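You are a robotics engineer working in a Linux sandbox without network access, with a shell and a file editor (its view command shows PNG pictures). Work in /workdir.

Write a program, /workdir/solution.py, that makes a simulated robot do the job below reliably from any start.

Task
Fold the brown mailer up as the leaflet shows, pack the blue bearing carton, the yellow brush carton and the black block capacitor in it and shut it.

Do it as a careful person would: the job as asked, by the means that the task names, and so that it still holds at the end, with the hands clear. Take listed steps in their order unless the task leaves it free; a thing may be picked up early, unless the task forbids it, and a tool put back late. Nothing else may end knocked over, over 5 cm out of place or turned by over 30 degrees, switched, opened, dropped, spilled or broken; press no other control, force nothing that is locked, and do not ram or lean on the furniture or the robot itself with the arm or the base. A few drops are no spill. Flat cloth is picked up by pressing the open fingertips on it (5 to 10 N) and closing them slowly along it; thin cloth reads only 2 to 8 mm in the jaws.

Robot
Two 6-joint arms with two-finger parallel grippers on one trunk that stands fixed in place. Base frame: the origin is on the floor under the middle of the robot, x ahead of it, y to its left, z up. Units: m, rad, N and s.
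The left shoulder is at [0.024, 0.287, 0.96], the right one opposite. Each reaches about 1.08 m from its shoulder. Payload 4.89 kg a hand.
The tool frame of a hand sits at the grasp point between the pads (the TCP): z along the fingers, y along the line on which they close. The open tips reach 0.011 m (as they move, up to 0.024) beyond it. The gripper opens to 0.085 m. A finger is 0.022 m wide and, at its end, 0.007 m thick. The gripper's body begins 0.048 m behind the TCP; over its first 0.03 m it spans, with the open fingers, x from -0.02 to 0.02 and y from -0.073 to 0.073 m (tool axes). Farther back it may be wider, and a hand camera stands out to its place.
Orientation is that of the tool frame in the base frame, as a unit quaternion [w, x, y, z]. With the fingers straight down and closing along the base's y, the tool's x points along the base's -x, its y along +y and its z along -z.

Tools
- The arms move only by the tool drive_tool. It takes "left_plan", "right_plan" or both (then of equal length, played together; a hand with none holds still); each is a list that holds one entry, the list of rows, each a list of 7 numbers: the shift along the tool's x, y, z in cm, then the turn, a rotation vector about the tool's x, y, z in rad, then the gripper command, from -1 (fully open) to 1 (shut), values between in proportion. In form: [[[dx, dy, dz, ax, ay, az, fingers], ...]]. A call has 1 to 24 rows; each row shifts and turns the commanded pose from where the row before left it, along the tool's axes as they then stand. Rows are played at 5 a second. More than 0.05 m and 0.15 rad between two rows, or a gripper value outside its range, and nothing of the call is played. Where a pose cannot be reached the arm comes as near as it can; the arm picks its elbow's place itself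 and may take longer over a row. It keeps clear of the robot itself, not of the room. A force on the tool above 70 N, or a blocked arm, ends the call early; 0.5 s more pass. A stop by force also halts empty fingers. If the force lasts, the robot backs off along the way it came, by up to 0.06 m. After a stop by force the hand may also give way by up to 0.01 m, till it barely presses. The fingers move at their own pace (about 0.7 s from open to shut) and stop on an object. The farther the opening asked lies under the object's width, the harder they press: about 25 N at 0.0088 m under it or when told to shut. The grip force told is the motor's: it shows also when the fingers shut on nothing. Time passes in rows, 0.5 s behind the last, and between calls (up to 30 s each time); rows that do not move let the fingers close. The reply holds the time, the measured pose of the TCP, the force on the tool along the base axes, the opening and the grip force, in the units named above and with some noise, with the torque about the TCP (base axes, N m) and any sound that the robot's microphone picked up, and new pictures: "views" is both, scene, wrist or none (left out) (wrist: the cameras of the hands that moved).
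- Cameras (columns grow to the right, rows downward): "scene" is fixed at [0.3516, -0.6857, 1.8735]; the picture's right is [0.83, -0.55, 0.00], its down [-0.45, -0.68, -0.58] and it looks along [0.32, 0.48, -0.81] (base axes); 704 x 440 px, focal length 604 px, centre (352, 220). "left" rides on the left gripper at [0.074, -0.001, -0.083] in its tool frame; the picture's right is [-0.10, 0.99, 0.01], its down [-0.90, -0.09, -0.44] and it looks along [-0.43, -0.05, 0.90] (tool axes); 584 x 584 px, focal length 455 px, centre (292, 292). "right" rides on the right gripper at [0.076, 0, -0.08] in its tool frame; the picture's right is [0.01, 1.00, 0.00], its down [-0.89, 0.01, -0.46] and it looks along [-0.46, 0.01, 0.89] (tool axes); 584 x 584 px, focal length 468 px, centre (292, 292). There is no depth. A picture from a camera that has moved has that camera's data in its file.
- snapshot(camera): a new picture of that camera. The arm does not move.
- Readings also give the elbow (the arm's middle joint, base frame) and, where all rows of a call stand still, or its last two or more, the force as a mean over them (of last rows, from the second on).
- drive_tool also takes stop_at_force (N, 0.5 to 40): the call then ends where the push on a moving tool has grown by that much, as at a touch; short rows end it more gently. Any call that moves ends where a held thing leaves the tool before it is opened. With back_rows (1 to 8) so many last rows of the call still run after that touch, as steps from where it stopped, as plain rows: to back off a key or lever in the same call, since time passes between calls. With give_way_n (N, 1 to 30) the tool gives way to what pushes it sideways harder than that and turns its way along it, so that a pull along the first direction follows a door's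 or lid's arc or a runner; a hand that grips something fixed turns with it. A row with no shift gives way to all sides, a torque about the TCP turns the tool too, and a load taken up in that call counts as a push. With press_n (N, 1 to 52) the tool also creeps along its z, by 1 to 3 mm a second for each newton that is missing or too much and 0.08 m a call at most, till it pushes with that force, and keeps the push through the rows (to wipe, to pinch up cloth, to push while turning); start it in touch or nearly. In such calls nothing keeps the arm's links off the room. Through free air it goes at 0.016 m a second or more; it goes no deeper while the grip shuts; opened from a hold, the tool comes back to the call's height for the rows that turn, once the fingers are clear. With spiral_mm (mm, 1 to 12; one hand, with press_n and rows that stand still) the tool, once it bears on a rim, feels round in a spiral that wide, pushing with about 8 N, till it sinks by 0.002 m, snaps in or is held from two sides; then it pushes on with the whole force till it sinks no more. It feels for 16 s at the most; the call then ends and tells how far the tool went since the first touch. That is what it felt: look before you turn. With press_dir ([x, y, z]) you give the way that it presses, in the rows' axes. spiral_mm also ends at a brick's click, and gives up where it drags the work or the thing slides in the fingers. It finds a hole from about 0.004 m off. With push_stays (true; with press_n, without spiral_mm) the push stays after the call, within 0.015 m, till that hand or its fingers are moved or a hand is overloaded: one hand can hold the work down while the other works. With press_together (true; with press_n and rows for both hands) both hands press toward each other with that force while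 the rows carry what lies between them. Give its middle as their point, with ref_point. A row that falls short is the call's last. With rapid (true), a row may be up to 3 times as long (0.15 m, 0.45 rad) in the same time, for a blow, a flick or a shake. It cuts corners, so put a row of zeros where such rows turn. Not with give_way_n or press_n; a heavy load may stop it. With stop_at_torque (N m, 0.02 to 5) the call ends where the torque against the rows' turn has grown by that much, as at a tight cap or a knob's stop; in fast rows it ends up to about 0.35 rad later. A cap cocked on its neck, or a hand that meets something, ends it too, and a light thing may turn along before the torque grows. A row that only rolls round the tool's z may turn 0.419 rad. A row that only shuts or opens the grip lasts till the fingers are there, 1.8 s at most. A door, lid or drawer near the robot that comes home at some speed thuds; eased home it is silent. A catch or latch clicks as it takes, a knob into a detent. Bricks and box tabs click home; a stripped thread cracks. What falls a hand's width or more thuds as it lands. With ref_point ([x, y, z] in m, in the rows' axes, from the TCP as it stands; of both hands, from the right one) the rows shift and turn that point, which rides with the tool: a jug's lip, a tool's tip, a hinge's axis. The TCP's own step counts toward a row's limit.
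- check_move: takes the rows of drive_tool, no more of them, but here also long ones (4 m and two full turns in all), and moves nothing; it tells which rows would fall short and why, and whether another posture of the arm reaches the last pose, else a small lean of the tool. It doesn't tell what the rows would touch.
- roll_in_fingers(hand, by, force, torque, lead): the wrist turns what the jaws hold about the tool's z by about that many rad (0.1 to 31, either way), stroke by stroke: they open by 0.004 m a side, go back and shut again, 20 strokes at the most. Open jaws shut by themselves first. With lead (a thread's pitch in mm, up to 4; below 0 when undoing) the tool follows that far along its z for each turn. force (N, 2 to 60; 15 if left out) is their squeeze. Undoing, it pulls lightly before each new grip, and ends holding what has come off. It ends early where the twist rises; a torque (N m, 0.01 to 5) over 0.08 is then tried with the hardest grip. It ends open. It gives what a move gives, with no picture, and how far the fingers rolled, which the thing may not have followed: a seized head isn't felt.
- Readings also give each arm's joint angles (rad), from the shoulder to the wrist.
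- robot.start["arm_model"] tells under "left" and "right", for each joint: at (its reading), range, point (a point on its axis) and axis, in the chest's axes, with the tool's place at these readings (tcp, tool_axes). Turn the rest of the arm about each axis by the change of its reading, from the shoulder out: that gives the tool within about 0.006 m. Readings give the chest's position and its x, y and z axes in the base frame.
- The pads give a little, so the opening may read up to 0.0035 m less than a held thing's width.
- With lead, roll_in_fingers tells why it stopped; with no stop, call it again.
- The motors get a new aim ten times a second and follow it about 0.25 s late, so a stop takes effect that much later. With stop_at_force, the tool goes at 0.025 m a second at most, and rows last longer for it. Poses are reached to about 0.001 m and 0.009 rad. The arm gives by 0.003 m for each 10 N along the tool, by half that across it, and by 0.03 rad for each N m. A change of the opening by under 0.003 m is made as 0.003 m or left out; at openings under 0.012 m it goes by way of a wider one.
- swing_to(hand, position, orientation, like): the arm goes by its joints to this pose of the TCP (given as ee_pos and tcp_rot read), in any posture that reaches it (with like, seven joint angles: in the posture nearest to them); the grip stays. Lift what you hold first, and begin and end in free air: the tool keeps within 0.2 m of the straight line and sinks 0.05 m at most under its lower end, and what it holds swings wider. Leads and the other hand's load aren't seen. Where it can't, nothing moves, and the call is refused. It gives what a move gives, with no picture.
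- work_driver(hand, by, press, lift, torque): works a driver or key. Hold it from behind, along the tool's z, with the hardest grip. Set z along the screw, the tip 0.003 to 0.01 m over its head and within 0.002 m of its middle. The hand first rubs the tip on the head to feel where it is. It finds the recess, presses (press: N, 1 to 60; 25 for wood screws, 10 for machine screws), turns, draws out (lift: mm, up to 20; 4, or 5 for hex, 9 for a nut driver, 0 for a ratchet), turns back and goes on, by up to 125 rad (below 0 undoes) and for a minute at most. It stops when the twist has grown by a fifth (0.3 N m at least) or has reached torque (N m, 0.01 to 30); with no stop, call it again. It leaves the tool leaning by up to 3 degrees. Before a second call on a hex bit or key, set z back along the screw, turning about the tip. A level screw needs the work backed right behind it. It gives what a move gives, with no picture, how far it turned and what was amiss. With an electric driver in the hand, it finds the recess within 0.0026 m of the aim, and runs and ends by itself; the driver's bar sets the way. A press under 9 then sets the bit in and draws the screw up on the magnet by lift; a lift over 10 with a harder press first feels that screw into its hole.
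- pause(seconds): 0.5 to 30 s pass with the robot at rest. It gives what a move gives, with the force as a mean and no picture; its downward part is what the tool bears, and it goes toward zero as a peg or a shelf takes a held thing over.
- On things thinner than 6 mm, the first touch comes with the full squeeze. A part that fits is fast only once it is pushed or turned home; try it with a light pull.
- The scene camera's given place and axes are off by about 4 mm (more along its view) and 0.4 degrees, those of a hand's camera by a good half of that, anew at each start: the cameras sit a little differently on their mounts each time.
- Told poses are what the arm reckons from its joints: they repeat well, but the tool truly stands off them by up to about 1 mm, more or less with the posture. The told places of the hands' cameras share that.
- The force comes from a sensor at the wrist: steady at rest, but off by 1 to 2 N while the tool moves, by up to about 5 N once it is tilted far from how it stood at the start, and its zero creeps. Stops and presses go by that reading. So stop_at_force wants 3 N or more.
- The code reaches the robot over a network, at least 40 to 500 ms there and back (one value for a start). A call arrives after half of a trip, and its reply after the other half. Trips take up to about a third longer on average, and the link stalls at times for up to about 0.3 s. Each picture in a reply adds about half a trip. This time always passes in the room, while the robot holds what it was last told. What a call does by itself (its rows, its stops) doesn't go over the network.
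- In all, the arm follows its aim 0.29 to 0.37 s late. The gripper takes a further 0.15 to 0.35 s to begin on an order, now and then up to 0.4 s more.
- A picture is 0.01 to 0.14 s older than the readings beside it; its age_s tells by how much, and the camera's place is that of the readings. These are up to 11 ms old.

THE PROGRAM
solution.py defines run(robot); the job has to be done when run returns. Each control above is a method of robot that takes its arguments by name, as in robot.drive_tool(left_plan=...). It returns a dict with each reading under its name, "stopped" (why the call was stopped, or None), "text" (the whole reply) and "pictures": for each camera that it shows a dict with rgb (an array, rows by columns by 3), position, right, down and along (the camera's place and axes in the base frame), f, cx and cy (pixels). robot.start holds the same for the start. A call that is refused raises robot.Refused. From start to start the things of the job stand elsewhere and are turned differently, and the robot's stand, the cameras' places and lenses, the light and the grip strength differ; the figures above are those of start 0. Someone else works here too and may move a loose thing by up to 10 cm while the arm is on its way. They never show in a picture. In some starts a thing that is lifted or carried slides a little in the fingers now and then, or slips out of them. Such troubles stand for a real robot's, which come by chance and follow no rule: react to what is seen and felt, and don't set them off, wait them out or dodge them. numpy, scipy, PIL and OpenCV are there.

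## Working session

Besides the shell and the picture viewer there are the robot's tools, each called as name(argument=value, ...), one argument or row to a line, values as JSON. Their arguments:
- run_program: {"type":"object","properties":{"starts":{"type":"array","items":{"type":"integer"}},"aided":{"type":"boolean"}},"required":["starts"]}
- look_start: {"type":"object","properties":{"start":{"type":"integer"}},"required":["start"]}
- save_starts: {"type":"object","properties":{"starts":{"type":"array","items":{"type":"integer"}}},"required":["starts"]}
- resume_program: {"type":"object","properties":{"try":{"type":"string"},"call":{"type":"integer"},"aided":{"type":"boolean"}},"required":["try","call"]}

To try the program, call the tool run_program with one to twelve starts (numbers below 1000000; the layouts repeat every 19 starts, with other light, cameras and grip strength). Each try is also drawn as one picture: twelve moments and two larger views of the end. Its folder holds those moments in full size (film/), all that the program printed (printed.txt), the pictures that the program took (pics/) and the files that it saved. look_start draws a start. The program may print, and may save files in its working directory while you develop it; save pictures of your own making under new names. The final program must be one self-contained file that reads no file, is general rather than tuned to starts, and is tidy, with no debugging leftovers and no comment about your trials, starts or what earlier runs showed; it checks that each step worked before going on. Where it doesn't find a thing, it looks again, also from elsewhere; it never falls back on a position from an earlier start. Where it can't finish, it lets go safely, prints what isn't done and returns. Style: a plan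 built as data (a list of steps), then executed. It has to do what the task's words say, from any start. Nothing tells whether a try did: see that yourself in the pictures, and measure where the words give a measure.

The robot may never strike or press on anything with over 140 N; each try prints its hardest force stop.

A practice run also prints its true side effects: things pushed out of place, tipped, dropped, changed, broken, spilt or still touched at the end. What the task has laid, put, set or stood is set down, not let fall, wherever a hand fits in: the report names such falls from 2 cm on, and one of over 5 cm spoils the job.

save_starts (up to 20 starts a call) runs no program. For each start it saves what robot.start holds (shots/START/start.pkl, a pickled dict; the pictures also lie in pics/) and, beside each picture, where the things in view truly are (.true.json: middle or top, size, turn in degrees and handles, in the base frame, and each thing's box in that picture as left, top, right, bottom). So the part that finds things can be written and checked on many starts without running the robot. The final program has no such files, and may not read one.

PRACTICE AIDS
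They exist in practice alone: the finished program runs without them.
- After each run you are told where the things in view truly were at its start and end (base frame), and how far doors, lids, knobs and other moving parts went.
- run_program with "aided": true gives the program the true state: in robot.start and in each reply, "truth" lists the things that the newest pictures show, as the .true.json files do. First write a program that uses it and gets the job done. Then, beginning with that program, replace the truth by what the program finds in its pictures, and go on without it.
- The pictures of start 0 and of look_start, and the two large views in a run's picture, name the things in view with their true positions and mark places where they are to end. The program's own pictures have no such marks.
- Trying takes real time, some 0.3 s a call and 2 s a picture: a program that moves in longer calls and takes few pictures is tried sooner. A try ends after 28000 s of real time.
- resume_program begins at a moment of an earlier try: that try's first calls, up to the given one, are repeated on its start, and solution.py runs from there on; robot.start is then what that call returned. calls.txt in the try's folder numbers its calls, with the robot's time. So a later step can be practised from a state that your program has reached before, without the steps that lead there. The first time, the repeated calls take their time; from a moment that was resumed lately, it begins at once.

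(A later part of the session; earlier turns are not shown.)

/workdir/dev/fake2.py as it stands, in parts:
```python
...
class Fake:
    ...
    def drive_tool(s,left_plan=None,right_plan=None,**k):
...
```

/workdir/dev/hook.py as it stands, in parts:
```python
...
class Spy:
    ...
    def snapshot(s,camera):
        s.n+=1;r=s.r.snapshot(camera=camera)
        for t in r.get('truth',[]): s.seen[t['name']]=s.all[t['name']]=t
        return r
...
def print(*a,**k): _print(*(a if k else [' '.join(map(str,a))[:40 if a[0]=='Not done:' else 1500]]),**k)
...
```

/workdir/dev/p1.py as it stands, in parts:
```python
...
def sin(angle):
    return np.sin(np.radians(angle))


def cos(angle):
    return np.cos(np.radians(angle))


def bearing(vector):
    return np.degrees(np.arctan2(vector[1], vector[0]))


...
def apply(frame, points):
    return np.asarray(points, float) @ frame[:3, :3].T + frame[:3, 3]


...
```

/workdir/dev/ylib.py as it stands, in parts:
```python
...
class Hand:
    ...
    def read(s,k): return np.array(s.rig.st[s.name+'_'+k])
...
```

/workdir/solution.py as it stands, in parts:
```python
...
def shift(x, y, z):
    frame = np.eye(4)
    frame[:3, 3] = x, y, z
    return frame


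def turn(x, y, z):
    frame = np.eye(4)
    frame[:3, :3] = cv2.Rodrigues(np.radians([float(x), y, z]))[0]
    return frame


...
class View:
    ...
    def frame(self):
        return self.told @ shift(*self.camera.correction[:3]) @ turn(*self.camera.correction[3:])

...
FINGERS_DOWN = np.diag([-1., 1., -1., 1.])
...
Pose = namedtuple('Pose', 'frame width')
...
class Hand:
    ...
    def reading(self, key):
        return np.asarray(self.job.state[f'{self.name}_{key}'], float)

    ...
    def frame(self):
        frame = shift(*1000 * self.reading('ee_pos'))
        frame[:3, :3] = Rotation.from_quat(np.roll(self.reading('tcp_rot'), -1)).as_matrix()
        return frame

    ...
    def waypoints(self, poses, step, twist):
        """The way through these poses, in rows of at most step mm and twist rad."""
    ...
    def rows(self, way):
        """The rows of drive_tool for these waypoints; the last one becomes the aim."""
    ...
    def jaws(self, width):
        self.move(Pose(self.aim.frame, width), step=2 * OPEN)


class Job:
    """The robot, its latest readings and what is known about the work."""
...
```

```bash
cd /workdir && python3 -c "
import cv2,numpy as np
fs=['runs/012_start9/pics/002_left.png','runs/012_start9/pics/005_left.png','runs/012_start9/pics/007_left.png']
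ims=[cv2.resize(cv2.imread(f),(480,480)) for f in fs]
cv2.imwrite('/tmp/a.png',(255*(np.hstack(ims)/255.)**.7).astype(np.uint8))"; ls runs/038_start9/film; cat runs/012_start9/solution.py | tail -n 20
```

```text
00_0s.png
01_12s.png
02_17s.png
03_28s.png
04_38s.png
05_44s.png
06_54s.png
07_60s.png
08_70s.png
09_79s.png
10_85s.png
11_92s.png
    def __init__(q,x,worker):
        q.x=x;q.m=worker=='left';q.wk=worker;q.hd='right' if q.m else 'left'
    def P(q,p,R,w=0,pt=(0,0,0)):
        return q.x.P(M@p,M@R@M,w,M@pt) if q.m else q.x.P(p,R,w,pt)
    def low(q,p,R,w=0):
        "tips' middle over p, lowest corner at p's height"
        d=10.4*abs(R[2,0])+(w/2+4.3)*abs(R[2,1])
        return q.P(np.array(p,float)+[0,0,d],R,w)
    def go(q,work=None,hold=None,**kw): return q.x.go(**{q.wk:work,q.hd:hold},**kw)
    def rel(q,h,d,w=None): return q.x.rel(h,M@d if q.m else d,w)
    def press(q,n,tag='press'):
        R=q.x.cmd[q.hd][1]
        q.go(hold=[q.rel(q.hd,(0,0,0))]*6,press_n=n,push_stays=True,press_dir=[float(a) for a in -R[2]],tag=tag)
import json
def run(robot):
    x=X(robot);th={}
    for p,R in(([.62,.1,1.15],Rz(-120)@Ry(-75)@DOWN),([.42,.1,1.25],Rz(-105)@Ry(-70)@DOWN),([.72,-.1,1.05],Rz(-125)@Ry(-70)@DOWN)):
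        x.go((np.array(p),R,85))
        for t in robot.snapshot(camera='left')['truth']: th[t['name']]=t
    print([t for n,t in th.items() if not n.startswith(('brown m','blue b','yellow b','black b','order'))])
```

View /tmp/a.png

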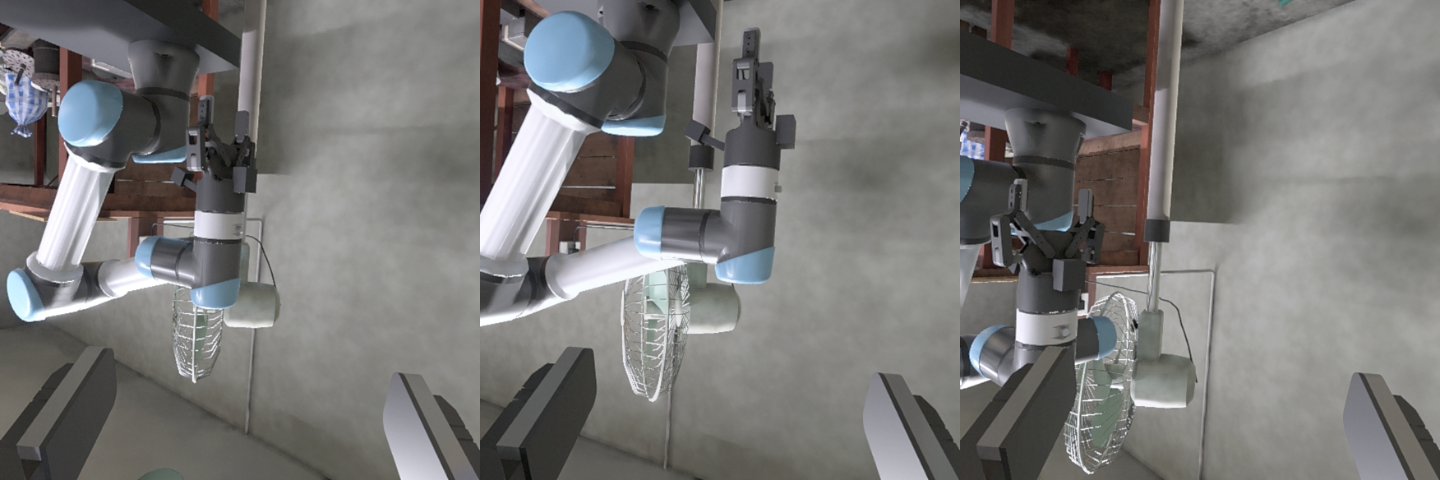

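```bash
cd /workdir && cp solution.py dev/final_056.py && cat > dev/x_probe.py <<'E'

def run(robot):
    np.set_printoptions(precision=0,suppress=True,linewidth=200)
    job=Job(robot);L,R=job.hands
    def drive(h,poses,step=40,touch=None):
        way=h.waypoints(poses,step,.14)
        for i in range(0,len(way),24):
            job.state=robot.drive_tool(**{h.name+'_plan':[h.rows(way[i:i+24])]},**({'stop_at_force':touch} if touch else {}))
            odd=[l[:150] for l in job.state['text'].split('\n') if l and not l.startswith(('left_','right_','chest','time','left joints allow','right joints allow','stops so far'))]
            if job.state['stopped'] or odd:
                h.aim=Pose(h.frame,h.aim.width)
                return odd
    def P(x,y,z):
        f=shift(x,y,z);f[:3,:3]=np.array([[0,0,1],[-1,0,0],[0,-1,0]]).T
        return Pose(f@shift(0,0,-24),0)
    print(drive(R,[Pose(shift(270,-286,860)@FINGERS_DOWN,85)],10))
    L.jaws(0)
    p=P(200,-200,1400)
    q=np.roll(Rotation.from_matrix(p.frame[:3,:3]).as_quat(),1)
    print(drive(L,[Pose(shift(450,100,1300)@turn(0,0,-50)@turn(0,-80,0)@turn(0,0,90)@FINGERS_DOWN,0),p]))
    print(np.degrees(L.reading('joint angles')),L.frame[:3,3])
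    for z in (1400,1350,1300):
        out=[]
        for x in (180,140,100,70,40,10,-20,-50):
            o=drive(L,[P(x,-330,z)])
            if o: print(x,z,o);continue
            o=drive(L,[P(x,-530,z)],5,3)
            out.append((x,round(L.frame[1,3]-24),'F' if o and 'force' in str(o) else 'o' if o else '-'))
            drive(L,[P(x,-330,z)])
        print(z,out)
    robot.snapshot(camera='left')
E
cat dev/p[1-5].py dev/x_probe.py > solution.py
```

```text
(no output)
```

run_program(
  starts=[9,3],
  aided=true,
)

```text
start 9: the program ran to its end; ended at 36 s after 28 calls; force stops 0; side effects: none; picture: runs/057_start9/film.png
truly, at the start (base frame, m): brown mailer middle [0.753, 0.157, 0.74], turned -95.0 degrees; blue bearing carton middle [0.787, -0.146, 0.755], turned -163.0 degrees; brown mailer inside top [0.757, 0.156, 0.741], turned -95.0 degrees; yellow brush carton middle [0.866, -0.109, 0.754], turned -5.0 degrees; black block capacitor middle [0.965, -0.091, 0.754], turned -59.0 degrees; brown mailer left front ear middle [0.687, 0.276, 0.74], turned to -0.0 degrees (shut 90.0, open 0.0); brown mailer front wall middle [0.676, 0.163, 0.74], turned to -0.0 degrees (shut 90.0, open 0.0); brown mailer left outer wall middle [0.764, 0.29, 0.74], turned to -0.0 degrees (shut 90.0, open 0.0); brown mailer left wall top middle [0.767, 0.329, 0.74], turned to -0.0 degrees (shut 90.0, open 0.0); brown mailer left inner wall middle [0.77, 0.367, 0.74], turned to -0.0 degrees (shut 90.0, open 0.0); brown mailer right front ear middle [0.668, 0.051, 0.74], turned to -0.0 degrees (shut 90.0, open 0.0); brown mailer left back ear middle [0.837, 0.263, 0.74], turned to 0.0 degrees (shut 90.0, open 0.0); brown mailer back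 wall middle [0.829, 0.15, 0.74], turned to -0.0 degrees (shut 90.0, open 0.0); brown mailer right outer wall middle [0.741, 0.023, 0.74], turned to -0.0 degrees (shut 90.0, open 0.0); brown mailer right wall top middle [0.738, -0.015, 0.74], turned to -0.0 degrees (shut 90.0, open 0.0); brown mailer right back ear middle [0.818, 0.038, 0.74], turned to 0.0 degrees (shut 90.0, open 0.0)
truly, at the end (base frame, m): brown mailer middle [0.753, 0.157, 0.74], turned -95.0 degrees; blue bearing carton middle [0.787, -0.146, 0.755], turned -163.0 degrees; brown mailer inside top [0.757, 0.156, 0.741], turned -95.0 degrees; yellow brush carton middle [0.866, -0.109, 0.754], turned -5.0 degrees; black block capacitor middle [0.965, -0.091, 0.754], turned -59.0 degrees
truly, parts that move: brown mailer left front ear turns from 90 (shut) to 0 (open) degrees: -0 at the start, -0 to -0 on the way, -0 at the end; brown mailer front wall turns from 90 (shut) to 0 (open) degrees: -0 at the start, -0 to -0 on the way, -0 at the end; brown mailer left outer wall turns from 90 (shut) to 0 (open) degrees: -0 at the start, -0 to -0 on the way, -0 at the end; brown mailer left wall top turns from 90 (shut) to 0 (open) degrees: -0 at the start, -0 to -0 on the way, -0 at the end; brown mailer left inner wall turns from 90 (shut) to 0 (open) degrees: -0 at the start, -0 to -0 on the way, -0 at the end; brown mailer right front ear turns from 90 (shut) to 0 (open) degrees: -0 at the start, -0 to -0 on the way, -0 at the end; brown mailer left back ear turns from 90 (shut) to 0 (open) degrees: 0 at the start, 0 to 0 on the way, 0 at the end; brown mailer back wall turns from 90 (shut) to 0 (open) degrees: -0 at the start, -0 to -0 on the way, -0 at the end
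ch, approached as far as the arm can: row 4 (row 4: joint 6 at its end (1 is at the shoulder); short by 0.011 m and 0.052 rad)']
140 1350 ['left hand out of reach, approached as far as the arm can: row 2 (row 2: joint 6 at its end (1 is at the shoulder); short by 0.021 m and 0.07 rad)']
100 1350 ['left hand out of reach, approached as far as the arm can: row 1 (row 1: joint 6 at its end (1 is at the shoulder); short by 0.012 m and 0.07 rad)']
70 1350 ['left hand out of reach, approached as far as the arm can: row 2 (row 2: joint 6 at its end (1 is at the shoulder); short by 0.021 m and 0.07 rad)']
40 1350 ['left hand out of reach, approached as far as the arm can: row 2 (row 2: joint 6 at its end (1 is at the shoulder); short by 0.026 m and 0.07 rad)']
10 1350 ['left hand out of reach, approached as far as the arm can: row 2 (row 2: joint 6 at its end (1 is at the shoulder); short by 0.028 m and 0.07 rad)']
-20 1350 ['left hand out of reach, approached as far as the arm can: row 2 (row 2: joint 6 at its end (1 is at the shoulder); short by 0.029 m and 0.07 rad)']
-50 1350 ['left hand out of reach, approached as far as the arm can: row 1 (row 1: the arm would meet the other arm; short by 0.025 m and 0.035 rad)']
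1350 []
180 1300 ['left hand out of reach, approached as far as the arm can: row 4 (row 4: joint 6 at its end (1 is at the shoulder); short by 0.036 m and 0.052 rad)']
140 1300 ['left hand out of reach, approached as far as the arm can: row 1 (row 1: joint 6 at its end (1 is at the shoulder); short by 0.024 m and 0.07 rad)']
100 1300 ['left hand out of reach, approached as far as the arm can: row 1 (row 1: joint 6 at its end (1 is at the shoulder); short by 0.012 m and 0.07 rad)']
70 1300 ['left hand out of reach, approached as far as the arm can: row 2 (row 2: joint 6 at its end (1 is at the shoulder); short by 0.021 m and 0.07 rad)']
40 1300 ['left hand out of reach, approached as far as the arm can: row 2 (row 2: joint 6 at its end (1 is at the shoulder); short by 0.025 m and 0.07 rad)']
10 1300 ['left hand out of reach, approached as far as the arm can: row 2 (row 2: joint 6 at its end (1 is at the shoulder); short by 0.028 m and 0.07 rad)']
-20 1300 ['left hand out of reach, approached as far as the arm can: row 1 (row 1: the arm would meet the other arm; short by 0.01 m and 0.035 rad)']
-50 1300 ['left hand out of reach, approached as far as the arm can: row 1 (row 1: the arm would meet the other arm; short by 0.029 m and 0.035 rad)']
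1300 []

start 3: the program ran to its end; ended at 44 s after 29 calls; force stops 0; side effects: none; picture: runs/057_start3/film.png
truly, at the start (base frame, m): brown mailer middle [0.705, 0.18, 0.726], turned -73.0 degrees; blue bearing carton middle [0.687, -0.148, 0.741], turned 148.0 degrees; brown mailer inside top [0.709, 0.181, 0.727], turned -73.0 degrees; yellow brush carton middle [0.778, -0.133, 0.742], turned 162.0 degrees; black block capacitor middle [0.871, -0.127, 0.742], turned 0.0 degrees; brown mailer left front ear middle [0.6, 0.266, 0.726], turned to -0.0 degrees (shut 90.0, open 0.0); brown mailer front wall middle [0.632, 0.157, 0.726], turned to -0.0 degrees (shut 90.0, open 0.0); brown mailer left outer wall middle [0.665, 0.308, 0.726], turned to -0.0 degrees (shut 90.0, open 0.0); brown mailer left wall top middle [0.654, 0.345, 0.726], turned to -0.0 degrees (shut 90.0, open 0.0); brown mailer left inner wall middle [0.643, 0.381, 0.726], turned to -0.0 degrees (shut 90.0, open 0.0); brown mailer right front ear middle [0.667, 0.05, 0.726], turned to -0.0 degrees (shut 90.0, open 0.0); brown mailer left back ear middle [0.743, 0.31, 0.726], turned to 0.0 degrees (shut 90.0, open 0.0); brown mailer back wall middle [0.779, 0.203, 0.726], turned to -0.0 degrees (shut 90.0, open 0.0); brown mailer right outer wall middle [0.745, 0.052, 0.726], turned to -0.0 degrees (shut 90.0, open 0.0); brown mailer left lid wing middle [0.816, 0.332, 0.726], turned to 0.0 degrees (shut 90.0, open 0.0); brown mailer right wall top middle [0.756, 0.015, 0.726], turned to -0.0 degrees (shut 90.0, open 0.0)
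truly, at the end (base frame, m): brown mailer middle [0.705, 0.18, 0.726], turned -73.0 degrees; blue bearing carton middle [0.687, -0.148, 0.741], turned 148.0 degrees; brown mailer inside top [0.709, 0.181, 0.727], turned -73.0 degrees; yellow brush carton middle [0.778, -0.133, 0.742], turned 162.0 degrees; black block capacitor middle [0.871, -0.127, 0.742], turned 0.0 degrees
truly, parts that move: brown mailer left front ear turns from 90 (shut) to 0 (open) degrees: -0 at the start, -0 to -0 on the way, -0 at the end; brown mailer front wall turns from 90 (shut) to 0 (open) degrees: -0 at the start, -0 to -0 on the way, -0 at the end; brown mailer left outer wall turns from 90 (shut) to 0 (open) degrees: -0 at the start, -0 to -0 on the way, -0 at the end; brown mailer left wall top turns from 90 (shut) to 0 (open) degrees: -0 at the start, -0 to -0 on the way, -0 at the end; brown mailer left inner wall turns from 90 (shut) to 0 (open) degrees: -0 at the start, -0 to -0 on the way, -0 at the end; brown mailer right front ear turns from 90 (shut) to 0 (open) degrees: -0 at the start, -0 to -0 on the way, -0 at the end; brown mailer left back ear turns from 90 (shut) to 0 (open) degrees: 0 at the start, 0 to 0 on the way, 0 at the end; brown mailer back wall turns from 90 (shut) to 0 (open) degrees: -0 at the start, -0 to -0 on the way, -0 at the end
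pproached as far as the arm can: row 4 (row 4: joint 6 at its end (1 is at the shoulder); short by 0.011 m and 0.052 rad)']
140 1350 ['left hand out of reach, approached as far as the arm can: row 2 (row 2: joint 6 at its end (1 is at the shoulder); short by 0.021 m and 0.07 rad)']
100 1350 ['left hand out of reach, approached as far as the arm can: row 1 (row 1: joint 6 at its end (1 is at the shoulder); short by 0.012 m and 0.07 rad)']
70 1350 ['left hand out of reach, approached as far as the arm can: row 2 (row 2: joint 6 at its end (1 is at the shoulder); short by 0.021 m and 0.087 rad)']
40 1350 ['left hand out of reach, approached as far as the arm can: row 2 (row 2: joint 6 at its end (1 is at the shoulder); short by 0.026 m and 0.087 rad)']
10 1350 ['left hand out of reach, approached as far as the arm can: row 2 (row 2: joint 6 at its end (1 is at the shoulder); short by 0.028 m and 0.087 rad)']
-20 1350 ['left hand out of reach, approached as far as the arm can: row 2 (row 2: joint 6 at its end (1 is at the shoulder); short by 0.029 m and 0.07 rad)']
-50 1350 ['left hand out of reach, approached as far as the arm can: row 1 (row 1: the arm would meet the other arm; short by 0.026 m and 0.035 rad)']
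1350 []
180 1300 ['left hand out of reach, approached as far as the arm can: row 4 (row 4: joint 6 at its end (1 is at the shoulder); short by 0.036 m and 0.052 rad)']
140 1300 ['left hand out of reach, approached as far as the arm can: row 1 (row 1: joint 6 at its end (1 is at the shoulder); short by 0.024 m and 0.07 rad)']
100 1300 ['left hand out of reach, approached as far as the arm can: row 1 (row 1: joint 6 at its end (1 is at the shoulder); short by 0.012 m and 0.087 rad)']
70 1300 ['left hand out of reach, approached as far as the arm can: row 2 (row 2: joint 6 at its end (1 is at the shoulder); short by 0.02 m and 0.087 rad)']
40 1300 ['left hand out of reach, approached as far as the arm can: row 2 (row 2: joint 6 at its end (1 is at the shoulder); short by 0.025 m and 0.087 rad)']
10 1300 ['left hand out of reach, approached as far as the arm can: row 2 (row 2: joint 6 at its end (1 is at the shoulder); short by 0.028 m and 0.087 rad)']
-20 1300 ['left hand out of reach, approached as far as the arm can: row 1 (row 1: the arm would meet the other arm; short by 0.01 m and 0.035 rad)']
-50 1300 ['left hand out of reach, approached as far as the arm can: row 1 (row 1: the arm would meet the other arm; short by 0.03 m and 0.035 rad)']
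1300 []
```

```bash
cd /workdir && cat > dev/ik.py <<'E'
exec(open('/workdir/dev/p1.py').read())
DOWN=np.diag([-1.,1,-1,1]);MIR=np.diag([1.,-1,1,1])
LO=np.array([-170,-95,2,-66,-170,-175.]);HI=np.array([170,112,164,273,170,175.])
def chain(q,side=-1):
    "frames: shoulder, upper root, elbow(upper), elbow(fore), J4, J5, W, tcp"
    a=shift(60,-420,960)@turn(0,0,q[0]);b=a@shift(0,138,0)@turn(0,q[1],0);c=b@shift(0,0,425);d=c@shift(0,-131,0)@turn(0,q[2],0)
    e=d@shift(0,0,392);f=e@shift(0,127,0)@turn(0,-q[3],0);g=f@shift(100,0,0)@turn(90-q[4],0,0);h=g@shift(0,0,-242)@turn(0,0,-q[5])@DOWN
    return [x if side<0 else MIR@x@MIR for x in(a,b,c,d,e,f,g,h)]
def fk(q,side=-1): return chain(q,side)[-1]
def ik(T,side=-1,sh=1,wr=1):
    "returns q (deg) and reach slack (mm)"
    T=T if side<0 else MIR@T@MIR
    W=apply(T,(0,0,-242))-(60,-420,960);r=norm(W[:2]);off=np.degrees(np.arcsin(min(1,134/r)))
    q1=bearing(W)-off if sh>0 else bearing(W)+off-180
    q1=(q1+180)%360-180
    A=turn(0,0,-q1);W=apply(A,W);M=(A@T@DOWN)[:3,:3];up=M[:,2]
    s6=wr*np.hypot(up[0],up[2]);q6=np.degrees(np.arctan2(s6,-up[1]));phi=np.degrees(np.arctan2(wr*up[0],wr*up[2]))
    N=(turn(0,phi,0)@turn(90-q6,0,0))[:3,:3].T@M;q7=-bearing(N[:2,0])
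    x,z=W[0]-100*cos(phi),W[2]+100*sin(phi);D=np.hypot(x,z)
    q4=np.degrees(np.arccos(np.clip((D*D-425**2-392**2)/(2*425*392),-1,1)))
    q2=np.degrees(np.arctan2(x,z)-np.arctan2(392*sin(q4),425+392*cos(q4)))
    q5=(q2+q4-phi+76.5)%360-76.5
    return np.array([q1,q2,q4,q5,q6,q7]),817-D
def ok(q): return (np.minimum(q-LO,HI-q)).min()
if __name__=='__main__':
    np.set_printoptions(precision=1,suppress=True,linewidth=200)
    q=np.degrees([0.264,0.298,1.55,1.85,1.573,0.265]);print(fk(q,1),ik(fk(q,1),1))
    for q in([-150,-90,20,100,80,30],[-120,-80,30,-20,-70,100]):
        print(ik(fk(q),-1,-1,np.sign(q[4])))
    for pitch in(30,45,60):
      for yaw in(-90,-110,-130):
        print(pitch,yaw,*[ik(shift(x,y,1380)@turn(0,0,yaw)@turn(0,-pitch,0)@DOWN@shift(0,0,-24),1) for x,y in((180,-330),(-20,-480))])
E
python3 dev/ik.py
```

```text
[[  -1.    -0.     0.   606.6]
 [  -0.     1.     0.   134. ]
 [  -0.     0.    -1.  1017.2]
 [   0.     0.     0.     1. ]] (array([ 15.1,  17.1,  88.8, 106. ,  90.1,  15.2]), np.float64(232.86145767978098))
(array([-150.,  -90.,   20.,  100.,   80.,   30.]), np.float64(12.391659721411429))
(array([-120.,  -80.,   30.,  -20.,  -70.,  100.]), np.float64(27.792381853181155))
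30 -90 (array([ 66.7,  30. ,  23.1,  81. ,  78.6, -20.5]), np.float64(16.58703350798055)) (array([85.9, 48.3,  0. , 78.2, 88. , -3.5]), np.float64(-84.76010237488856))
30 -110 (array([ 63.2,  41.3,   0. ,  62.9,  68.6, -42.7]), np.float64(-0.06256479918351943)) (array([ 82.6,  48.1,   0. ,  75.3,  76.7, -24.2]), np.float64(-89.38350847388836))
30 -130 (array([ 61. ,  42.1,   0. ,  53.8,  62.2, -66. ]), np.float64(-31.736795625455898)) (array([ 79.9,  48.4,   0. ,  68.7,  67.5, -46. ]), np.float64(-109.9719628167793))
45 -90 (array([ 64.5,  15.8,  54.6, 112.4,  72.2, -18.7]), np.float64(90.69323949590739)) (array([85.6, 49.7,  0. , 94.6, 86.9, -3.1]), np.float64(-13.356524339551925))
45 -110 (array([ 59.3,  19.5,  47.3,  99.2,  56.8, -40.8]), np.float64(68.57322323403457)) (array([ 80.6,  49.5,   0. ,  90.6,  69.7, -21.8]), np.float64(-18.503312745676453))
45 -130 (array([ 56.5,  30. ,  27.1,  72.9,  47.3, -67.3]), np.float64(22.620531224002548)) (array([ 76.7,  49.8,   0. ,  80.7,  55.5, -43.5]), np.float64(-45.89874000442478))
60 -90 (array([ 62.4,   9.9,  72.7, 139.5,  66.4, -14.6]), np.float64(158.77784039911694)) (array([ 85.4,  33.6,  39.7, 133.2,  86. ,  -2.3]), np.float64(48.42659895037809))
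60 -110 (array([ 56. ,  13.2,  66.8, 125.5,  45.5, -34.6]), np.float64(134.67600571886885)) (array([ 78.8,  34.6,  37.6, 128.1,  63.3, -16.8]), np.float64(43.43851381689342))
60 -130 (array([ 52.7,  21. ,  51.1,  93. ,  32.4, -65.7]), np.float64(79.70380640328085)) (array([ 74. ,  43.2,  20.5, 107.8,  44.1, -36.5]), np.float64(12.994134358219753))
```

```bash
cd /workdir && python3 - <<'E'
s=open('dev/x_probe.py').read()
s=s.replace("f=shift(x,y,z);f[:3,:3]=np.array([[0,0,1],[-1,0,0],[0,-1,0]]).T","f=shift(x,y,z)@turn(0,0,-90)@turn(0,-62,0)@FINGERS_DOWN")
s=s.replace("Pose(shift(450,100,1300)@turn(0,0,-50)@turn(0,-80,0)@turn(0,0,90)@FINGERS_DOWN,0)","Pose(shift(450,100,1350)@turn(0,0,-50)@turn(0,-50,0)@FINGERS_DOWN,0)")
s=s.replace("print(x,z,o)","print(x,z,str(o)[60:130])")
open('dev/x_probe.py','w').write(s)
E
cat dev/p[1-5].py dev/x_probe.py > solution.py
```

```text
(no output)
```

run_program(
  starts=[9,3],
  aided=true,
)

```text
start 9: the program ran to its end; ended at 184 s after 73 calls; force stops 0; side effects: none; picture: runs/058_start9/film.png
truly, at the start (base frame, m): brown mailer middle [0.753, 0.157, 0.74], turned -95.0 degrees; blue bearing carton middle [0.787, -0.146, 0.755], turned -163.0 degrees; brown mailer inside top [0.757, 0.156, 0.741], turned -95.0 degrees; yellow brush carton middle [0.866, -0.109, 0.754], turned -5.0 degrees; black block capacitor middle [0.965, -0.091, 0.754], turned -59.0 degrees; brown mailer left front ear middle [0.687, 0.276, 0.74], turned to -0.0 degrees (shut 90.0, open 0.0); brown mailer front wall middle [0.676, 0.163, 0.74], turned to -0.0 degrees (shut 90.0, open 0.0); brown mailer left outer wall middle [0.764, 0.29, 0.74], turned to -0.0 degrees (shut 90.0, open 0.0); brown mailer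 left wall top middle [0.767, 0.329, 0.74], turned to -0.0 degrees (shut 90.0, open 0.0); brown mailer left inner wall middle [0.77, 0.367, 0.74], turned to -0.0 degrees (shut 90.0, open 0.0); brown mailer right front ear middle [0.668, 0.051, 0.74], turned to -0.0 degrees (shut 90.0, open 0.0); brown mailer left back ear middle [0.837, 0.263, 0.74], turned to 0.0 degrees (shut 90.0, open 0.0); brown mailer back wall middle [0.829, 0.15, 0.74], turned to -0.0 degrees (shut 90.0, open 0.0); brown mailer right outer wall middle [0.741, 0.023, 0.74], turned to -0.0 degrees (shut 90.0, open 0.0); brown mailer right wall top middle [0.738, -0.015, 0.74], turned to -0.0 degrees (shut 90.0, open 0.0); brown mailer right back ear middle [0.818, 0.038, 0.74], turned to 0.0 degrees (shut 90.0, open 0.0)
truly, at the end (base frame, m): brown mailer middle [0.753, 0.157, 0.74], turned -95.0 degrees; blue bearing carton middle [0.787, -0.146, 0.755], turned -163.0 degrees; brown mailer inside top [0.757, 0.156, 0.741], turned -95.0 degrees; yellow brush carton middle [0.866, -0.109, 0.754], turned -5.0 degrees; black block capacitor middle [0.965, -0.091, 0.754], turned -59.0 degrees
truly, parts that move: brown mailer left front ear turns from 90 (shut) to 0 (open) degrees: -0 at the start, -0 to -0 on the way, -0 at the end; brown mailer front wall turns from 90 (shut) to 0 (open) degrees: -0 at the start, -0 to -0 on the way, -0 at the end; brown mailer left outer wall turns from 90 (shut) to 0 (open) degrees: -0 at the start, -0 to -0 on the way, -0 at the end; brown mailer left wall top turns from 90 (shut) to 0 (open) degrees: -0 at the start, -0 to -0 on the way, -0 at the end; brown mailer left inner wall turns from 90 (shut) to 0 (open) degrees: -0 at the start, -0 to -0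 on the way, -0 at the end; brown mailer right front ear turns from 90 (shut) to 0 (open) degrees: -0 at the start, -0 to -0 on the way, -0 at the end; brown mailer left back ear turns from 90 (shut) to 0 (open) degrees: 0 at the start, 0 to 0 on the way, 0 at the end; brown mailer back wall turns from 90 (shut) to 0 (open) degrees: -0 at the start, -0 to -0 on the way, -0 at the end
None
None
[ 51.  -8.   0.  89. 136.  56. -21.] [ 200. -178. 1411.]
40 1400 row 1 (row 1: the arm would meet the robot's body; short by 0.024 m an
10 1400 row 1 (row 1: the arm would meet the robot's body; short by 0.027 m an
-20 1400 row 1 (row 1: the arm would meet the robot's body; short by 0.028 m an
-50 1400 row 1 (row 1: the arm would meet the robot's body; short by 0.038 m an
1400 [(180, -532, '-'), (140, -502, 'F'), (100, -472, 'F'), (70, -457, 'F')]
10 1350 row 1 (row 1: the arm would meet the robot's body; short by 0.022 m an
-20 1350 row 1 (row 1: the arm would meet the robot's body; short by 0.027 m an
-50 1350 row 1 (row 1: the arm would meet the robot's body; short by 0.028 m an
1350 [(180, -533, '-'), (140, -508, 'F'), (100, -480, 'F'), (70, -462, 'F'), (40, -485, 'F')]
-20 1300 row 1 (row 1: the arm would meet the other arm; short by 0.029 m and 0
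-50 1300 row 1 (row 1: the arm would meet the other arm; short by 0.03 m and 0.
1300 [(180, -533, '-'), (140, -530, 'F'), (100, -501, 'F'), (70, -480, 'F'), (40, -498, 'F'), (10, -463, 'o')]

start 3: the program ran to its end; ended at 197 s after 71 calls; force stops 0; side effects: none; picture: runs/058_start3/film.png
truly, at the start (base frame, m): brown mailer middle [0.705, 0.18, 0.726], turned -73.0 degrees; blue bearing carton middle [0.687, -0.148, 0.741], turned 148.0 degrees; brown mailer inside top [0.709, 0.181, 0.727], turned -73.0 degrees; yellow brush carton middle [0.778, -0.133, 0.742], turned 162.0 degrees; black block capacitor middle [0.871, -0.127, 0.742], turned 0.0 degrees; brown mailer left front ear middle [0.6, 0.266, 0.726], turned to -0.0 degrees (shut 90.0, open 0.0); brown mailer front wall middle [0.632, 0.157, 0.726], turned to -0.0 degrees (shut 90.0, open 0.0); brown mailer left outer wall middle [0.665, 0.308, 0.726], turned to -0.0 degrees (shut 90.0, open 0.0); brown mailer left wall top middle [0.654, 0.345, 0.726], turned to -0.0 degrees (shut 90.0, open 0.0); brown mailer left inner wall middle [0.643, 0.381, 0.726], turned to -0.0 degrees (shut 90.0, open 0.0); brown mailer right front ear middle [0.667, 0.05, 0.726], turned to -0.0 degrees (shut 90.0, open 0.0); brown mailer left back ear middle [0.743, 0.31, 0.726], turned to 0.0 degrees (shut 90.0, open 0.0); brown mailer back wall middle [0.779, 0.203, 0.726], turned to -0.0 degrees (shut 90.0, open 0.0); brown mailer right outer wall middle [0.745, 0.052, 0.726], turned to -0.0 degrees (shut 90.0, open 0.0); brown mailer left lid wing middle [0.816, 0.332, 0.726], turned to 0.0 degrees (shut 90.0, open 0.0); brown mailer right wall top middle [0.756, 0.015, 0.726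], turned to -0.0 degrees (shut 90.0, open 0.0)
truly, at the end (base frame, m): brown mailer middle [0.705, 0.18, 0.726], turned -73.0 degrees; blue bearing carton middle [0.687, -0.148, 0.741], turned 148.0 degrees; brown mailer inside top [0.709, 0.181, 0.727], turned -73.0 degrees; yellow brush carton middle [0.778, -0.133, 0.742], turned 162.0 degrees; black block capacitor middle [0.871, -0.127, 0.742], turned 0.0 degrees
truly, parts that move: brown mailer left front ear turns from 90 (shut) to 0 (open) degrees: -0 at the start, -0 to -0 on the way, -0 at the end; brown mailer front wall turns from 90 (shut) to 0 (open) degrees: -0 at the start, -0 to -0 on the way, -0 at the end; brown mailer left outer wall turns from 90 (shut) to 0 (open) degrees: -0 at the start, -0 to -0 on the way, -0 at the end; brown mailer left wall top turns from 90 (shut) to 0 (open) degrees: -0 at the start, -0 to -0 on the way, -0 at the end; brown mailer left inner wall turns from 90 (shut) to 0 (open) degrees: -0 at the start, -0 to -0 on the way, -0 at the end; brown mailer right front ear turns from 90 (shut) to 0 (open) degrees: -0 at the start, -0 to -0 on the way, -0 at the end; brown mailer left back ear turns from 90 (shut) to 0 (open) degrees: 0 at the start, 0 to 0 on the way, 0 at the end; brown mailer back wall turns from 90 (shut) to 0 (open) degrees: -0 at the start, -0 to -0 on the way, -0 at the end
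None
None
[ 51.  -8.   0.  89. 136.  56. -21.] [ 200. -178. 1412.]
40 1400 row 1 (row 1: the arm would meet the robot's body; short by 0.03 m and
10 1400 row 1 (row 1: the arm would meet the robot's body; short by 0.03 m and
-20 1400 row 1 (row 1: the arm would meet the robot's body; short by 0.03 m and
-50 1400 row 1 (row 1: the arm would meet the robot's body; short by 0.04 m and
1400 [(180, -532, '-'), (140, -533, '-'), (100, -506, 'F'), (70, -485, 'F')]
40 1350 row 1 (row 1: the arm would meet the robot's body; short by 0.004 m an
10 1350 row 1 (row 1: the arm would meet the robot's body; short by 0.035 m an
-20 1350 row 1 (row 1: the arm would meet the robot's body; short by 0.032 m an
-50 1350 row 1 (row 1: the arm would meet the robot's body; short by 0.032 m an
1350 [(180, -533, '-'), (140, -532, '-'), (100, -510, 'F'), (70, -487, 'F')]
-20 1300 row 1 (row 1: the arm would meet the other arm; short by 0.03 m and 0.
-50 1300 row 1 (row 1: the arm would meet the other arm; short by 0.03 m and 0.
1300 [(180, -532, '-'), (140, -532, '-'), (100, -527, 'F'), (70, -504, 'F'), (40, -484, 'F'), (10, -459, 'o')]
```

```bash
cd /workdir && sed -n '2,/^def ok/p' dev/ik.py > /tmp/ikpart.py && cat > dev/x_pass.py <<'E'

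def run(robot):
    np.set_printoptions(precision=1,suppress=True,linewidth=200)
    job=Job(robot);L,R=job.hands
    def drive(h,poses,step=40,touch=None):
        way=h.waypoints(poses,step,.14)
        for i in range(0,len(way),24):
            job.state=robot.drive_tool(**{h.name+'_plan':[h.rows(way[i:i+24])]},**({'stop_at_force':touch} if touch else {}))
            odd=[l[-90:] for l in job.state['text'].split('\n') if l and not l.startswith(('left_','right_','chest','time','left joints allow','right joints allow','stops so far'))]
            if job.state['stopped'] or odd:
                if job.state['stopped'] or 'short' in str(odd): h.aim=Pose(h.frame,h.aim.width)
                return odd
    def now(): return np.degrees(R.reading('joint angles'))[[0,1,3,4,5,6]]
    def to(a,b,c,n=1):
        q=np.array([a,b,c,b+c,90,0]);return drive(R,[Pose(fk(x),85) for x in np.linspace(now(),q,n+1)[1:]])
    def P(x,y,z,yaw,pitch): return Pose(shift(x,y,z)@turn(0,0,yaw)@turn(0,-pitch,0)@FINGERS_DOWN,85)
    print(drive(L,[P(450,100,1350,-50,50),P(380,-250,1420,-125,60)]))
    for az in(12,30,45,-10,-35):
        print('az',az,to(now()[0],-14,160,8),to(az,-14,160,12),now())
        for j2 in np.arange(-13,12,1.):
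            o=to(az,j2,160)
            if o: break
        print('  ',now(),o)
        if az in(12,30): robot.snapshot(camera='left')
        print('  ',to(az,-14,160,10))
E
cat dev/p[1-5].py /tmp/ikpart.py dev/x_pass.py > solution.py; cd dev; python3 -c "
from ik import *
print(ik(shift(380,-250,1420)@turn(0,0,-125)@turn(0,-60,0)@DOWN,1))"
```

```text
(array([ 36.9168323 ,  31.55088694,  25.52872414,  60.39533633,
        30.05548451, -86.17061661]), np.float64(20.157189342600986))
```

run_program(
  starts=[9,3],
  aided=true,
)

```text
start 9: the program ran to its end; ended at 41 s after 23 calls; force stops 0; side effects: none; picture: runs/059_start9/film.png
truly, at the start (base frame, m): brown mailer middle [0.753, 0.157, 0.74], turned -95.0 degrees; blue bearing carton middle [0.787, -0.146, 0.755], turned -163.0 degrees; brown mailer inside top [0.757, 0.156, 0.741], turned -95.0 degrees; yellow brush carton middle [0.866, -0.109, 0.754], turned -5.0 degrees; black block capacitor middle [0.965, -0.091, 0.754], turned -59.0 degrees; brown mailer left front ear middle [0.687, 0.276, 0.74], turned to -0.0 degrees (shut 90.0, open 0.0); brown mailer front wall middle [0.676, 0.163, 0.74], turned to -0.0 degrees (shut 90.0, open 0.0); brown mailer left outer wall middle [0.764, 0.29, 0.74], turned to -0.0 degrees (shut 90.0, open 0.0); brown mailer left wall top middle [0.767, 0.329, 0.74], turned to -0.0 degrees (shut 90.0, open 0.0); brown mailer left inner wall middle [0.77, 0.367, 0.74], turned to -0.0 degrees (shut 90.0, open 0.0); brown mailer right front ear middle [0.668, 0.051, 0.74], turned to -0.0 degrees (shut 90.0, open 0.0); brown mailer left back ear middle [0.837, 0.263, 0.74], turned to 0.0 degrees (shut 90.0, open 0.0); brown mailer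 back wall middle [0.829, 0.15, 0.74], turned to -0.0 degrees (shut 90.0, open 0.0); brown mailer right outer wall middle [0.741, 0.023, 0.74], turned to -0.0 degrees (shut 90.0, open 0.0); brown mailer right wall top middle [0.738, -0.015, 0.74], turned to -0.0 degrees (shut 90.0, open 0.0); brown mailer right back ear middle [0.818, 0.038, 0.74], turned to 0.0 degrees (shut 90.0, open 0.0)
truly, at the end (base frame, m): brown mailer middle [0.753, 0.157, 0.74], turned -95.0 degrees; blue bearing carton middle [0.787, -0.146, 0.755], turned -163.0 degrees; brown mailer inside top [0.757, 0.156, 0.741], turned -95.0 degrees; yellow brush carton middle [0.866, -0.109, 0.754], turned -5.0 degrees; black block capacitor middle [0.965, -0.091, 0.754], turned -59.0 degrees
truly, parts that move: brown mailer left front ear turns from 90 (shut) to 0 (open) degrees: -0 at the start, -0 to -0 on the way, -0 at the end; brown mailer front wall turns from 90 (shut) to 0 (open) degrees: -0 at the start, -0 to -0 on the way, -0 at the end; brown mailer left outer wall turns from 90 (shut) to 0 (open) degrees: -0 at the start, -0 to -0 on the way, -0 at the end; brown mailer left wall top turns from 90 (shut) to 0 (open) degrees: -0 at the start, -0 to -0 on the way, -0 at the end; brown mailer left inner wall turns from 90 (shut) to 0 (open) degrees: -0 at the start, -0 to -0 on the way, -0 at the end; brown mailer right front ear turns from 90 (shut) to 0 (open) degrees: -0 at the start, -0 to -0 on the way, -0 at the end; brown mailer left back ear turns from 90 (shut) to 0 (open) degrees: 0 at the start, 0 to 0 on the way, 0 at the end; brown mailer back wall turns from 90 (shut) to 0 (open) degrees: -0 at the start, -0 to -0 on the way, -0 at the end
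None
az 12 [" arm can: row 8 (row 8: the arm would meet the robot's body; short by 0.007 m and 0.0 rad)"] ["rm can: row 2 (row 2: the arm would meet the robot's body; short by 0.005 m and 0.017 rad)"] [  0.7 -14.9 159.  144.1  90.    0.1]
   [  0.7 -14.9 159.  144.1  89.9   0.1] ["rm can: row 1 (row 1: the arm would meet the robot's body; short by 0.026 m and 0.105 rad)"]
   ["rm can: row 1 (row 1: the arm would meet the robot's body; short by 0.005 m and 0.017 rad)"]
az 30 None [" can: row 10 (row 10: the arm would meet the robot's body; short by 0.007 m and 0.035 rad)"] [ 23.3 -15.3 159.  143.8  90.   -0.3]
   [ 23.2 -15.3 159.  143.8  90.   -0.3] ["rm can: row 1 (row 1: the arm would meet the robot's body; short by 0.032 m and 0.105 rad)"]
   ["rm can: row 2 (row 2: the arm would meet the robot's body; short by 0.003 m and 0.017 rad)"]
az 45 None ['the right forearm leant on something, up to 72 N', 'hardest press of base, trunk or arm so far: 69 N', 'arm was blocked (forearm on something outside); the commanded pose is now the measured one'] [ 35.7 -16.3 159.  143.3  90.3  -0.7]
   [ 35.5 -16.3 159.  143.3  90.3  -0.8] ["arm can: row 1 (row 1: the arm would meet the robot's body; short by 0.022 m and 0.07 rad)", 'the right forearm leant on something, up to 60 N', 'hardest press of base, trunk or arm so far: 69 N']
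   ["rm can: row 1 (row 1: the arm would meet the robot's body; short by 0.003 m and 0.017 rad)", 'the right forearm leant on something, up to 64 N', 'hardest press of base, trunk or arm so far: 69 N']
az -10 ['the right forearm leant on something, up to 63 N', 'hardest press of base, trunk or arm so far: 69 N'] ['the right forearm leant on something, up to 62 N', 'hardest press of base, trunk or arm so far: 69 N'] [ -9.4 -16.1 158.6 143.1  89.4  -0.3]
   [ -9.2 -15.1 158.6 144.1  89.5  -0.3] ['hardest press of base, trunk or arm so far: 69 N']
   ['hardest press of base, trunk or arm so far: 69 N']
az -35 ['hardest press of base, trunk or arm so far: 69 N'] ['hardest press of base, trunk or arm so far: 69 N'] [-33.9 -16.1 158.6 143.   89.2   0.4]
   [-33.7 -15.1 158.6 144.   89.3   0.6] ['hardest press of base, trunk or arm so far: 69 N']
   ['hardest press of base, trunk or arm so far: 69 N']

start 3: the program ran to its end; ended at 38 s after 23 calls; force stops 0; side effects: none; picture: runs/059_start3/film.png
truly, at the start (base frame, m): brown mailer middle [0.705, 0.18, 0.726], turned -73.0 degrees; blue bearing carton middle [0.687, -0.148, 0.741], turned 148.0 degrees; brown mailer inside top [0.709, 0.181, 0.727], turned -73.0 degrees; yellow brush carton middle [0.778, -0.133, 0.742], turned 162.0 degrees; black block capacitor middle [0.871, -0.127, 0.742], turned 0.0 degrees; brown mailer left front ear middle [0.6, 0.266, 0.726], turned to -0.0 degrees (shut 90.0, open 0.0); brown mailer front wall middle [0.632, 0.157, 0.726], turned to -0.0 degrees (shut 90.0, open 0.0); brown mailer left outer wall middle [0.665, 0.308, 0.726], turned to -0.0 degrees (shut 90.0, open 0.0); brown mailer left wall top middle [0.654, 0.345, 0.726], turned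 to -0.0 degrees (shut 90.0, open 0.0); brown mailer left inner wall middle [0.643, 0.381, 0.726], turned to -0.0 degrees (shut 90.0, open 0.0); brown mailer right front ear middle [0.667, 0.05, 0.726], turned to -0.0 degrees (shut 90.0, open 0.0); brown mailer left back ear middle [0.743, 0.31, 0.726], turned to 0.0 degrees (shut 90.0, open 0.0); brown mailer back wall middle [0.779, 0.203, 0.726], turned to -0.0 degrees (shut 90.0, open 0.0); brown mailer right outer wall middle [0.745, 0.052, 0.726], turned to -0.0 degrees (shut 90.0, open 0.0); brown mailer left lid wing middle [0.816, 0.332, 0.726], turned to 0.0 degrees (shut 90.0, open 0.0); brown mailer right wall top middle [0.756, 0.015, 0.726], turned to -0.0 degrees (shut 90.0, open 0.0)
truly, at the end (base frame, m): brown mailer middle [0.705, 0.18, 0.726], turned -73.0 degrees; blue bearing carton middle [0.687, -0.148, 0.741], turned 148.0 degrees; brown mailer inside top [0.709, 0.181, 0.727], turned -73.0 degrees; yellow brush carton middle [0.778, -0.133, 0.742], turned 162.0 degrees; black block capacitor middle [0.871, -0.127, 0.742], turned 0.0 degrees
truly, parts that move: brown mailer left front ear turns from 90 (shut) to 0 (open) degrees: -0 at the start, -0 to -0 on the way, -0 at the end; brown mailer front wall turns from 90 (shut) to 0 (open) degrees: -0 at the start, -0 to -0 on the way, -0 at the end; brown mailer left outer wall turns from 90 (shut) to 0 (open) degrees: -0 at the start, -0 to -0 on the way, -0 at the end; brown mailer left wall top turns from 90 (shut) to 0 (open) degrees: -0 at the start, -0 to -0 on the way, -0 at the end; brown mailer left inner wall turns from 90 (shut) to 0 (open) degrees: -0 at the start, -0 to -0 on the way, -0 at the end; brown mailer right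 front ear turns from 90 (shut) to 0 (open) degrees: -0 at the start, -0 to -0 on the way, -0 at the end; brown mailer left back ear turns from 90 (shut) to 0 (open) degrees: 0 at the start, 0 to 0 on the way, 0 at the end; brown mailer back wall turns from 90 (shut) to 0 (open) degrees: -0 at the start, -0 to -0 on the way, -0 at the end
up to 20 N', 'ped in row 6 (right hand): the arm was blocked; the commanded pose is now the measured one'] [ -5.4 -15.4 158.6 143.6  90.5  -0.7]
   [ -3.9 -15.7 159.  143.6  90.5  -0.9] ["rm can: row 1 (row 1: the arm would meet the robot's body; short by 0.024 m and 0.087 rad)", 'the right forearm leant on something, up to 6 N']
   ["rm can: row 1 (row 1: the arm would meet the robot's body; short by 0.011 m and 0.035 rad)", 'the right forearm leant on something, up to 13 N']
az 45 ['the right forearm leant on something, up to 12 N'] ['the right forearm leant on something, up to 22 N', 'arm was blocked (forearm on something outside); the commanded pose is now the measured one'] [  1.8 -17.2 158.2 141.4  90.7  -2.2]
   [  4.  -18.2 158.9 141.2  90.8  -2.9] ["arm can: row 1 (row 1: the arm would meet the robot's body; short by 0.019 m and 0.07 rad)", 'the right forearm leant on something, up to 20 N']
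   ["rm can: row 2 (row 2: the arm would meet the robot's body; short by 0.014 m and 0.052 rad)", 'the right forearm leant on something, up to 65 N', 'hardest press of base, trunk or arm so far: 58 N', 'arm was blocked (forearm on something outside); the commanded pose is now the measured one']
az -10 ['the right forearm leant on something, up to 83 N', 'hardest press of base, trunk or arm so far: 82 N', 'arm was blocked (forearm on something outside); the commanded pose is now the measured one'] ["rm can: row 1 (row 1: the arm would meet the robot's body; short by 0.006 m and 0.017 rad)", 'the right forearm leant on something, up to 50 N', 'hardest press of base, trunk or arm so far: 82 N'] [  6.6 -18.3 159.1 141.6  91.   -2.6]
   [  6.6 -18.3 159.1 141.6  91.   -2.6] ["rm can: row 1 (row 1: the arm would meet the robot's body; short by 0.024 m and 0.105 rad)", 'the right forearm leant on something, up to 28 N', 'hardest press of base, trunk or arm so far: 82 N']
   ["rm can: row 1 (row 1: the arm would meet the robot's body; short by 0.007 m and 0.035 rad)", 'the right forearm leant on something, up to 28 N', 'hardest press of base, trunk or arm so far: 82 N']
az -35 ['the right forearm leant on something, up to 28 N', 'hardest press of base, trunk or arm so far: 82 N'] ['the right forearm leant on something, up to 28 N', 'hardest press of base, trunk or arm so far: 82 N'] [-33.8 -16.7 157.9 142.3  90.1  -1.6]
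   [-33.6 -15.7 157.9 143.3  90.3  -1.5] ['hardest press of base, trunk or arm so far: 82 N']
   ['hardest press of base, trunk or arm so far: 82 N']
```

```bash
cd /workdir && ls runs/059_start9/pics; python3 -c "
import cv2,numpy as np,glob
fs=sorted(glob.glob('runs/059_start9/pics/*left.png'))[1:]+sorted(glob.glob('runs/059_start3/pics/*left.png'))[1:2]
ims=[cv2.resize(cv2.imread(f)[::-1,::-1],(500,500)) for f in fs]
cv2.imwrite('/tmp/a.png',(255*(np.hstack(ims)/255.)**.7).astype(np.uint8))"; head -c 900 runs/059_start3/printed.txt
```

```text
000_left.json
000_left.png
000_right.json
000_right.png
000_scene.json
000_scene.png
006_left.json
006_left.png
013_left.json
013_left.png
None
az 12 ["rm can: row 8 (row 8: the arm would meet the robot's body; short by 0.007 m and 0.017 rad)"] ["rm can: row 1 (row 1: the arm would meet the robot's body; short by 0.011 m and 0.035 rad)"] [-20.5 -14.5 159.  144.6  90.2  -0.5]
   [-20.5 -14.5 159.  144.5  90.2  -0.5] ["arm can: row 1 (row 1: the arm would meet the robot's body; short by 0.037 m and 0.14 rad)"]
   ["rm can: row 1 (row 1: the arm would meet the robot's body; short by 0.015 m and 0.052 rad)"]
az 30 None ['the right forearm leant on something, up to 20 N', 'ped in row 6 (right hand): the arm was blocked; the commanded pose is now the measured one'] [ -5.4 -15.4 158.6 143.6  90.5  -0.7]
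   [ -3.9 -15.7 159.  143.6  90.5  -0.9] ["rm can: row 1 (row 1: the arm would meet the robot's body; short by 0.024 m and 0.087 rad)", 'the right forearm leant on something, up to 6 N']
   ["rm can: row 1 (row 1: the arm would mee
```

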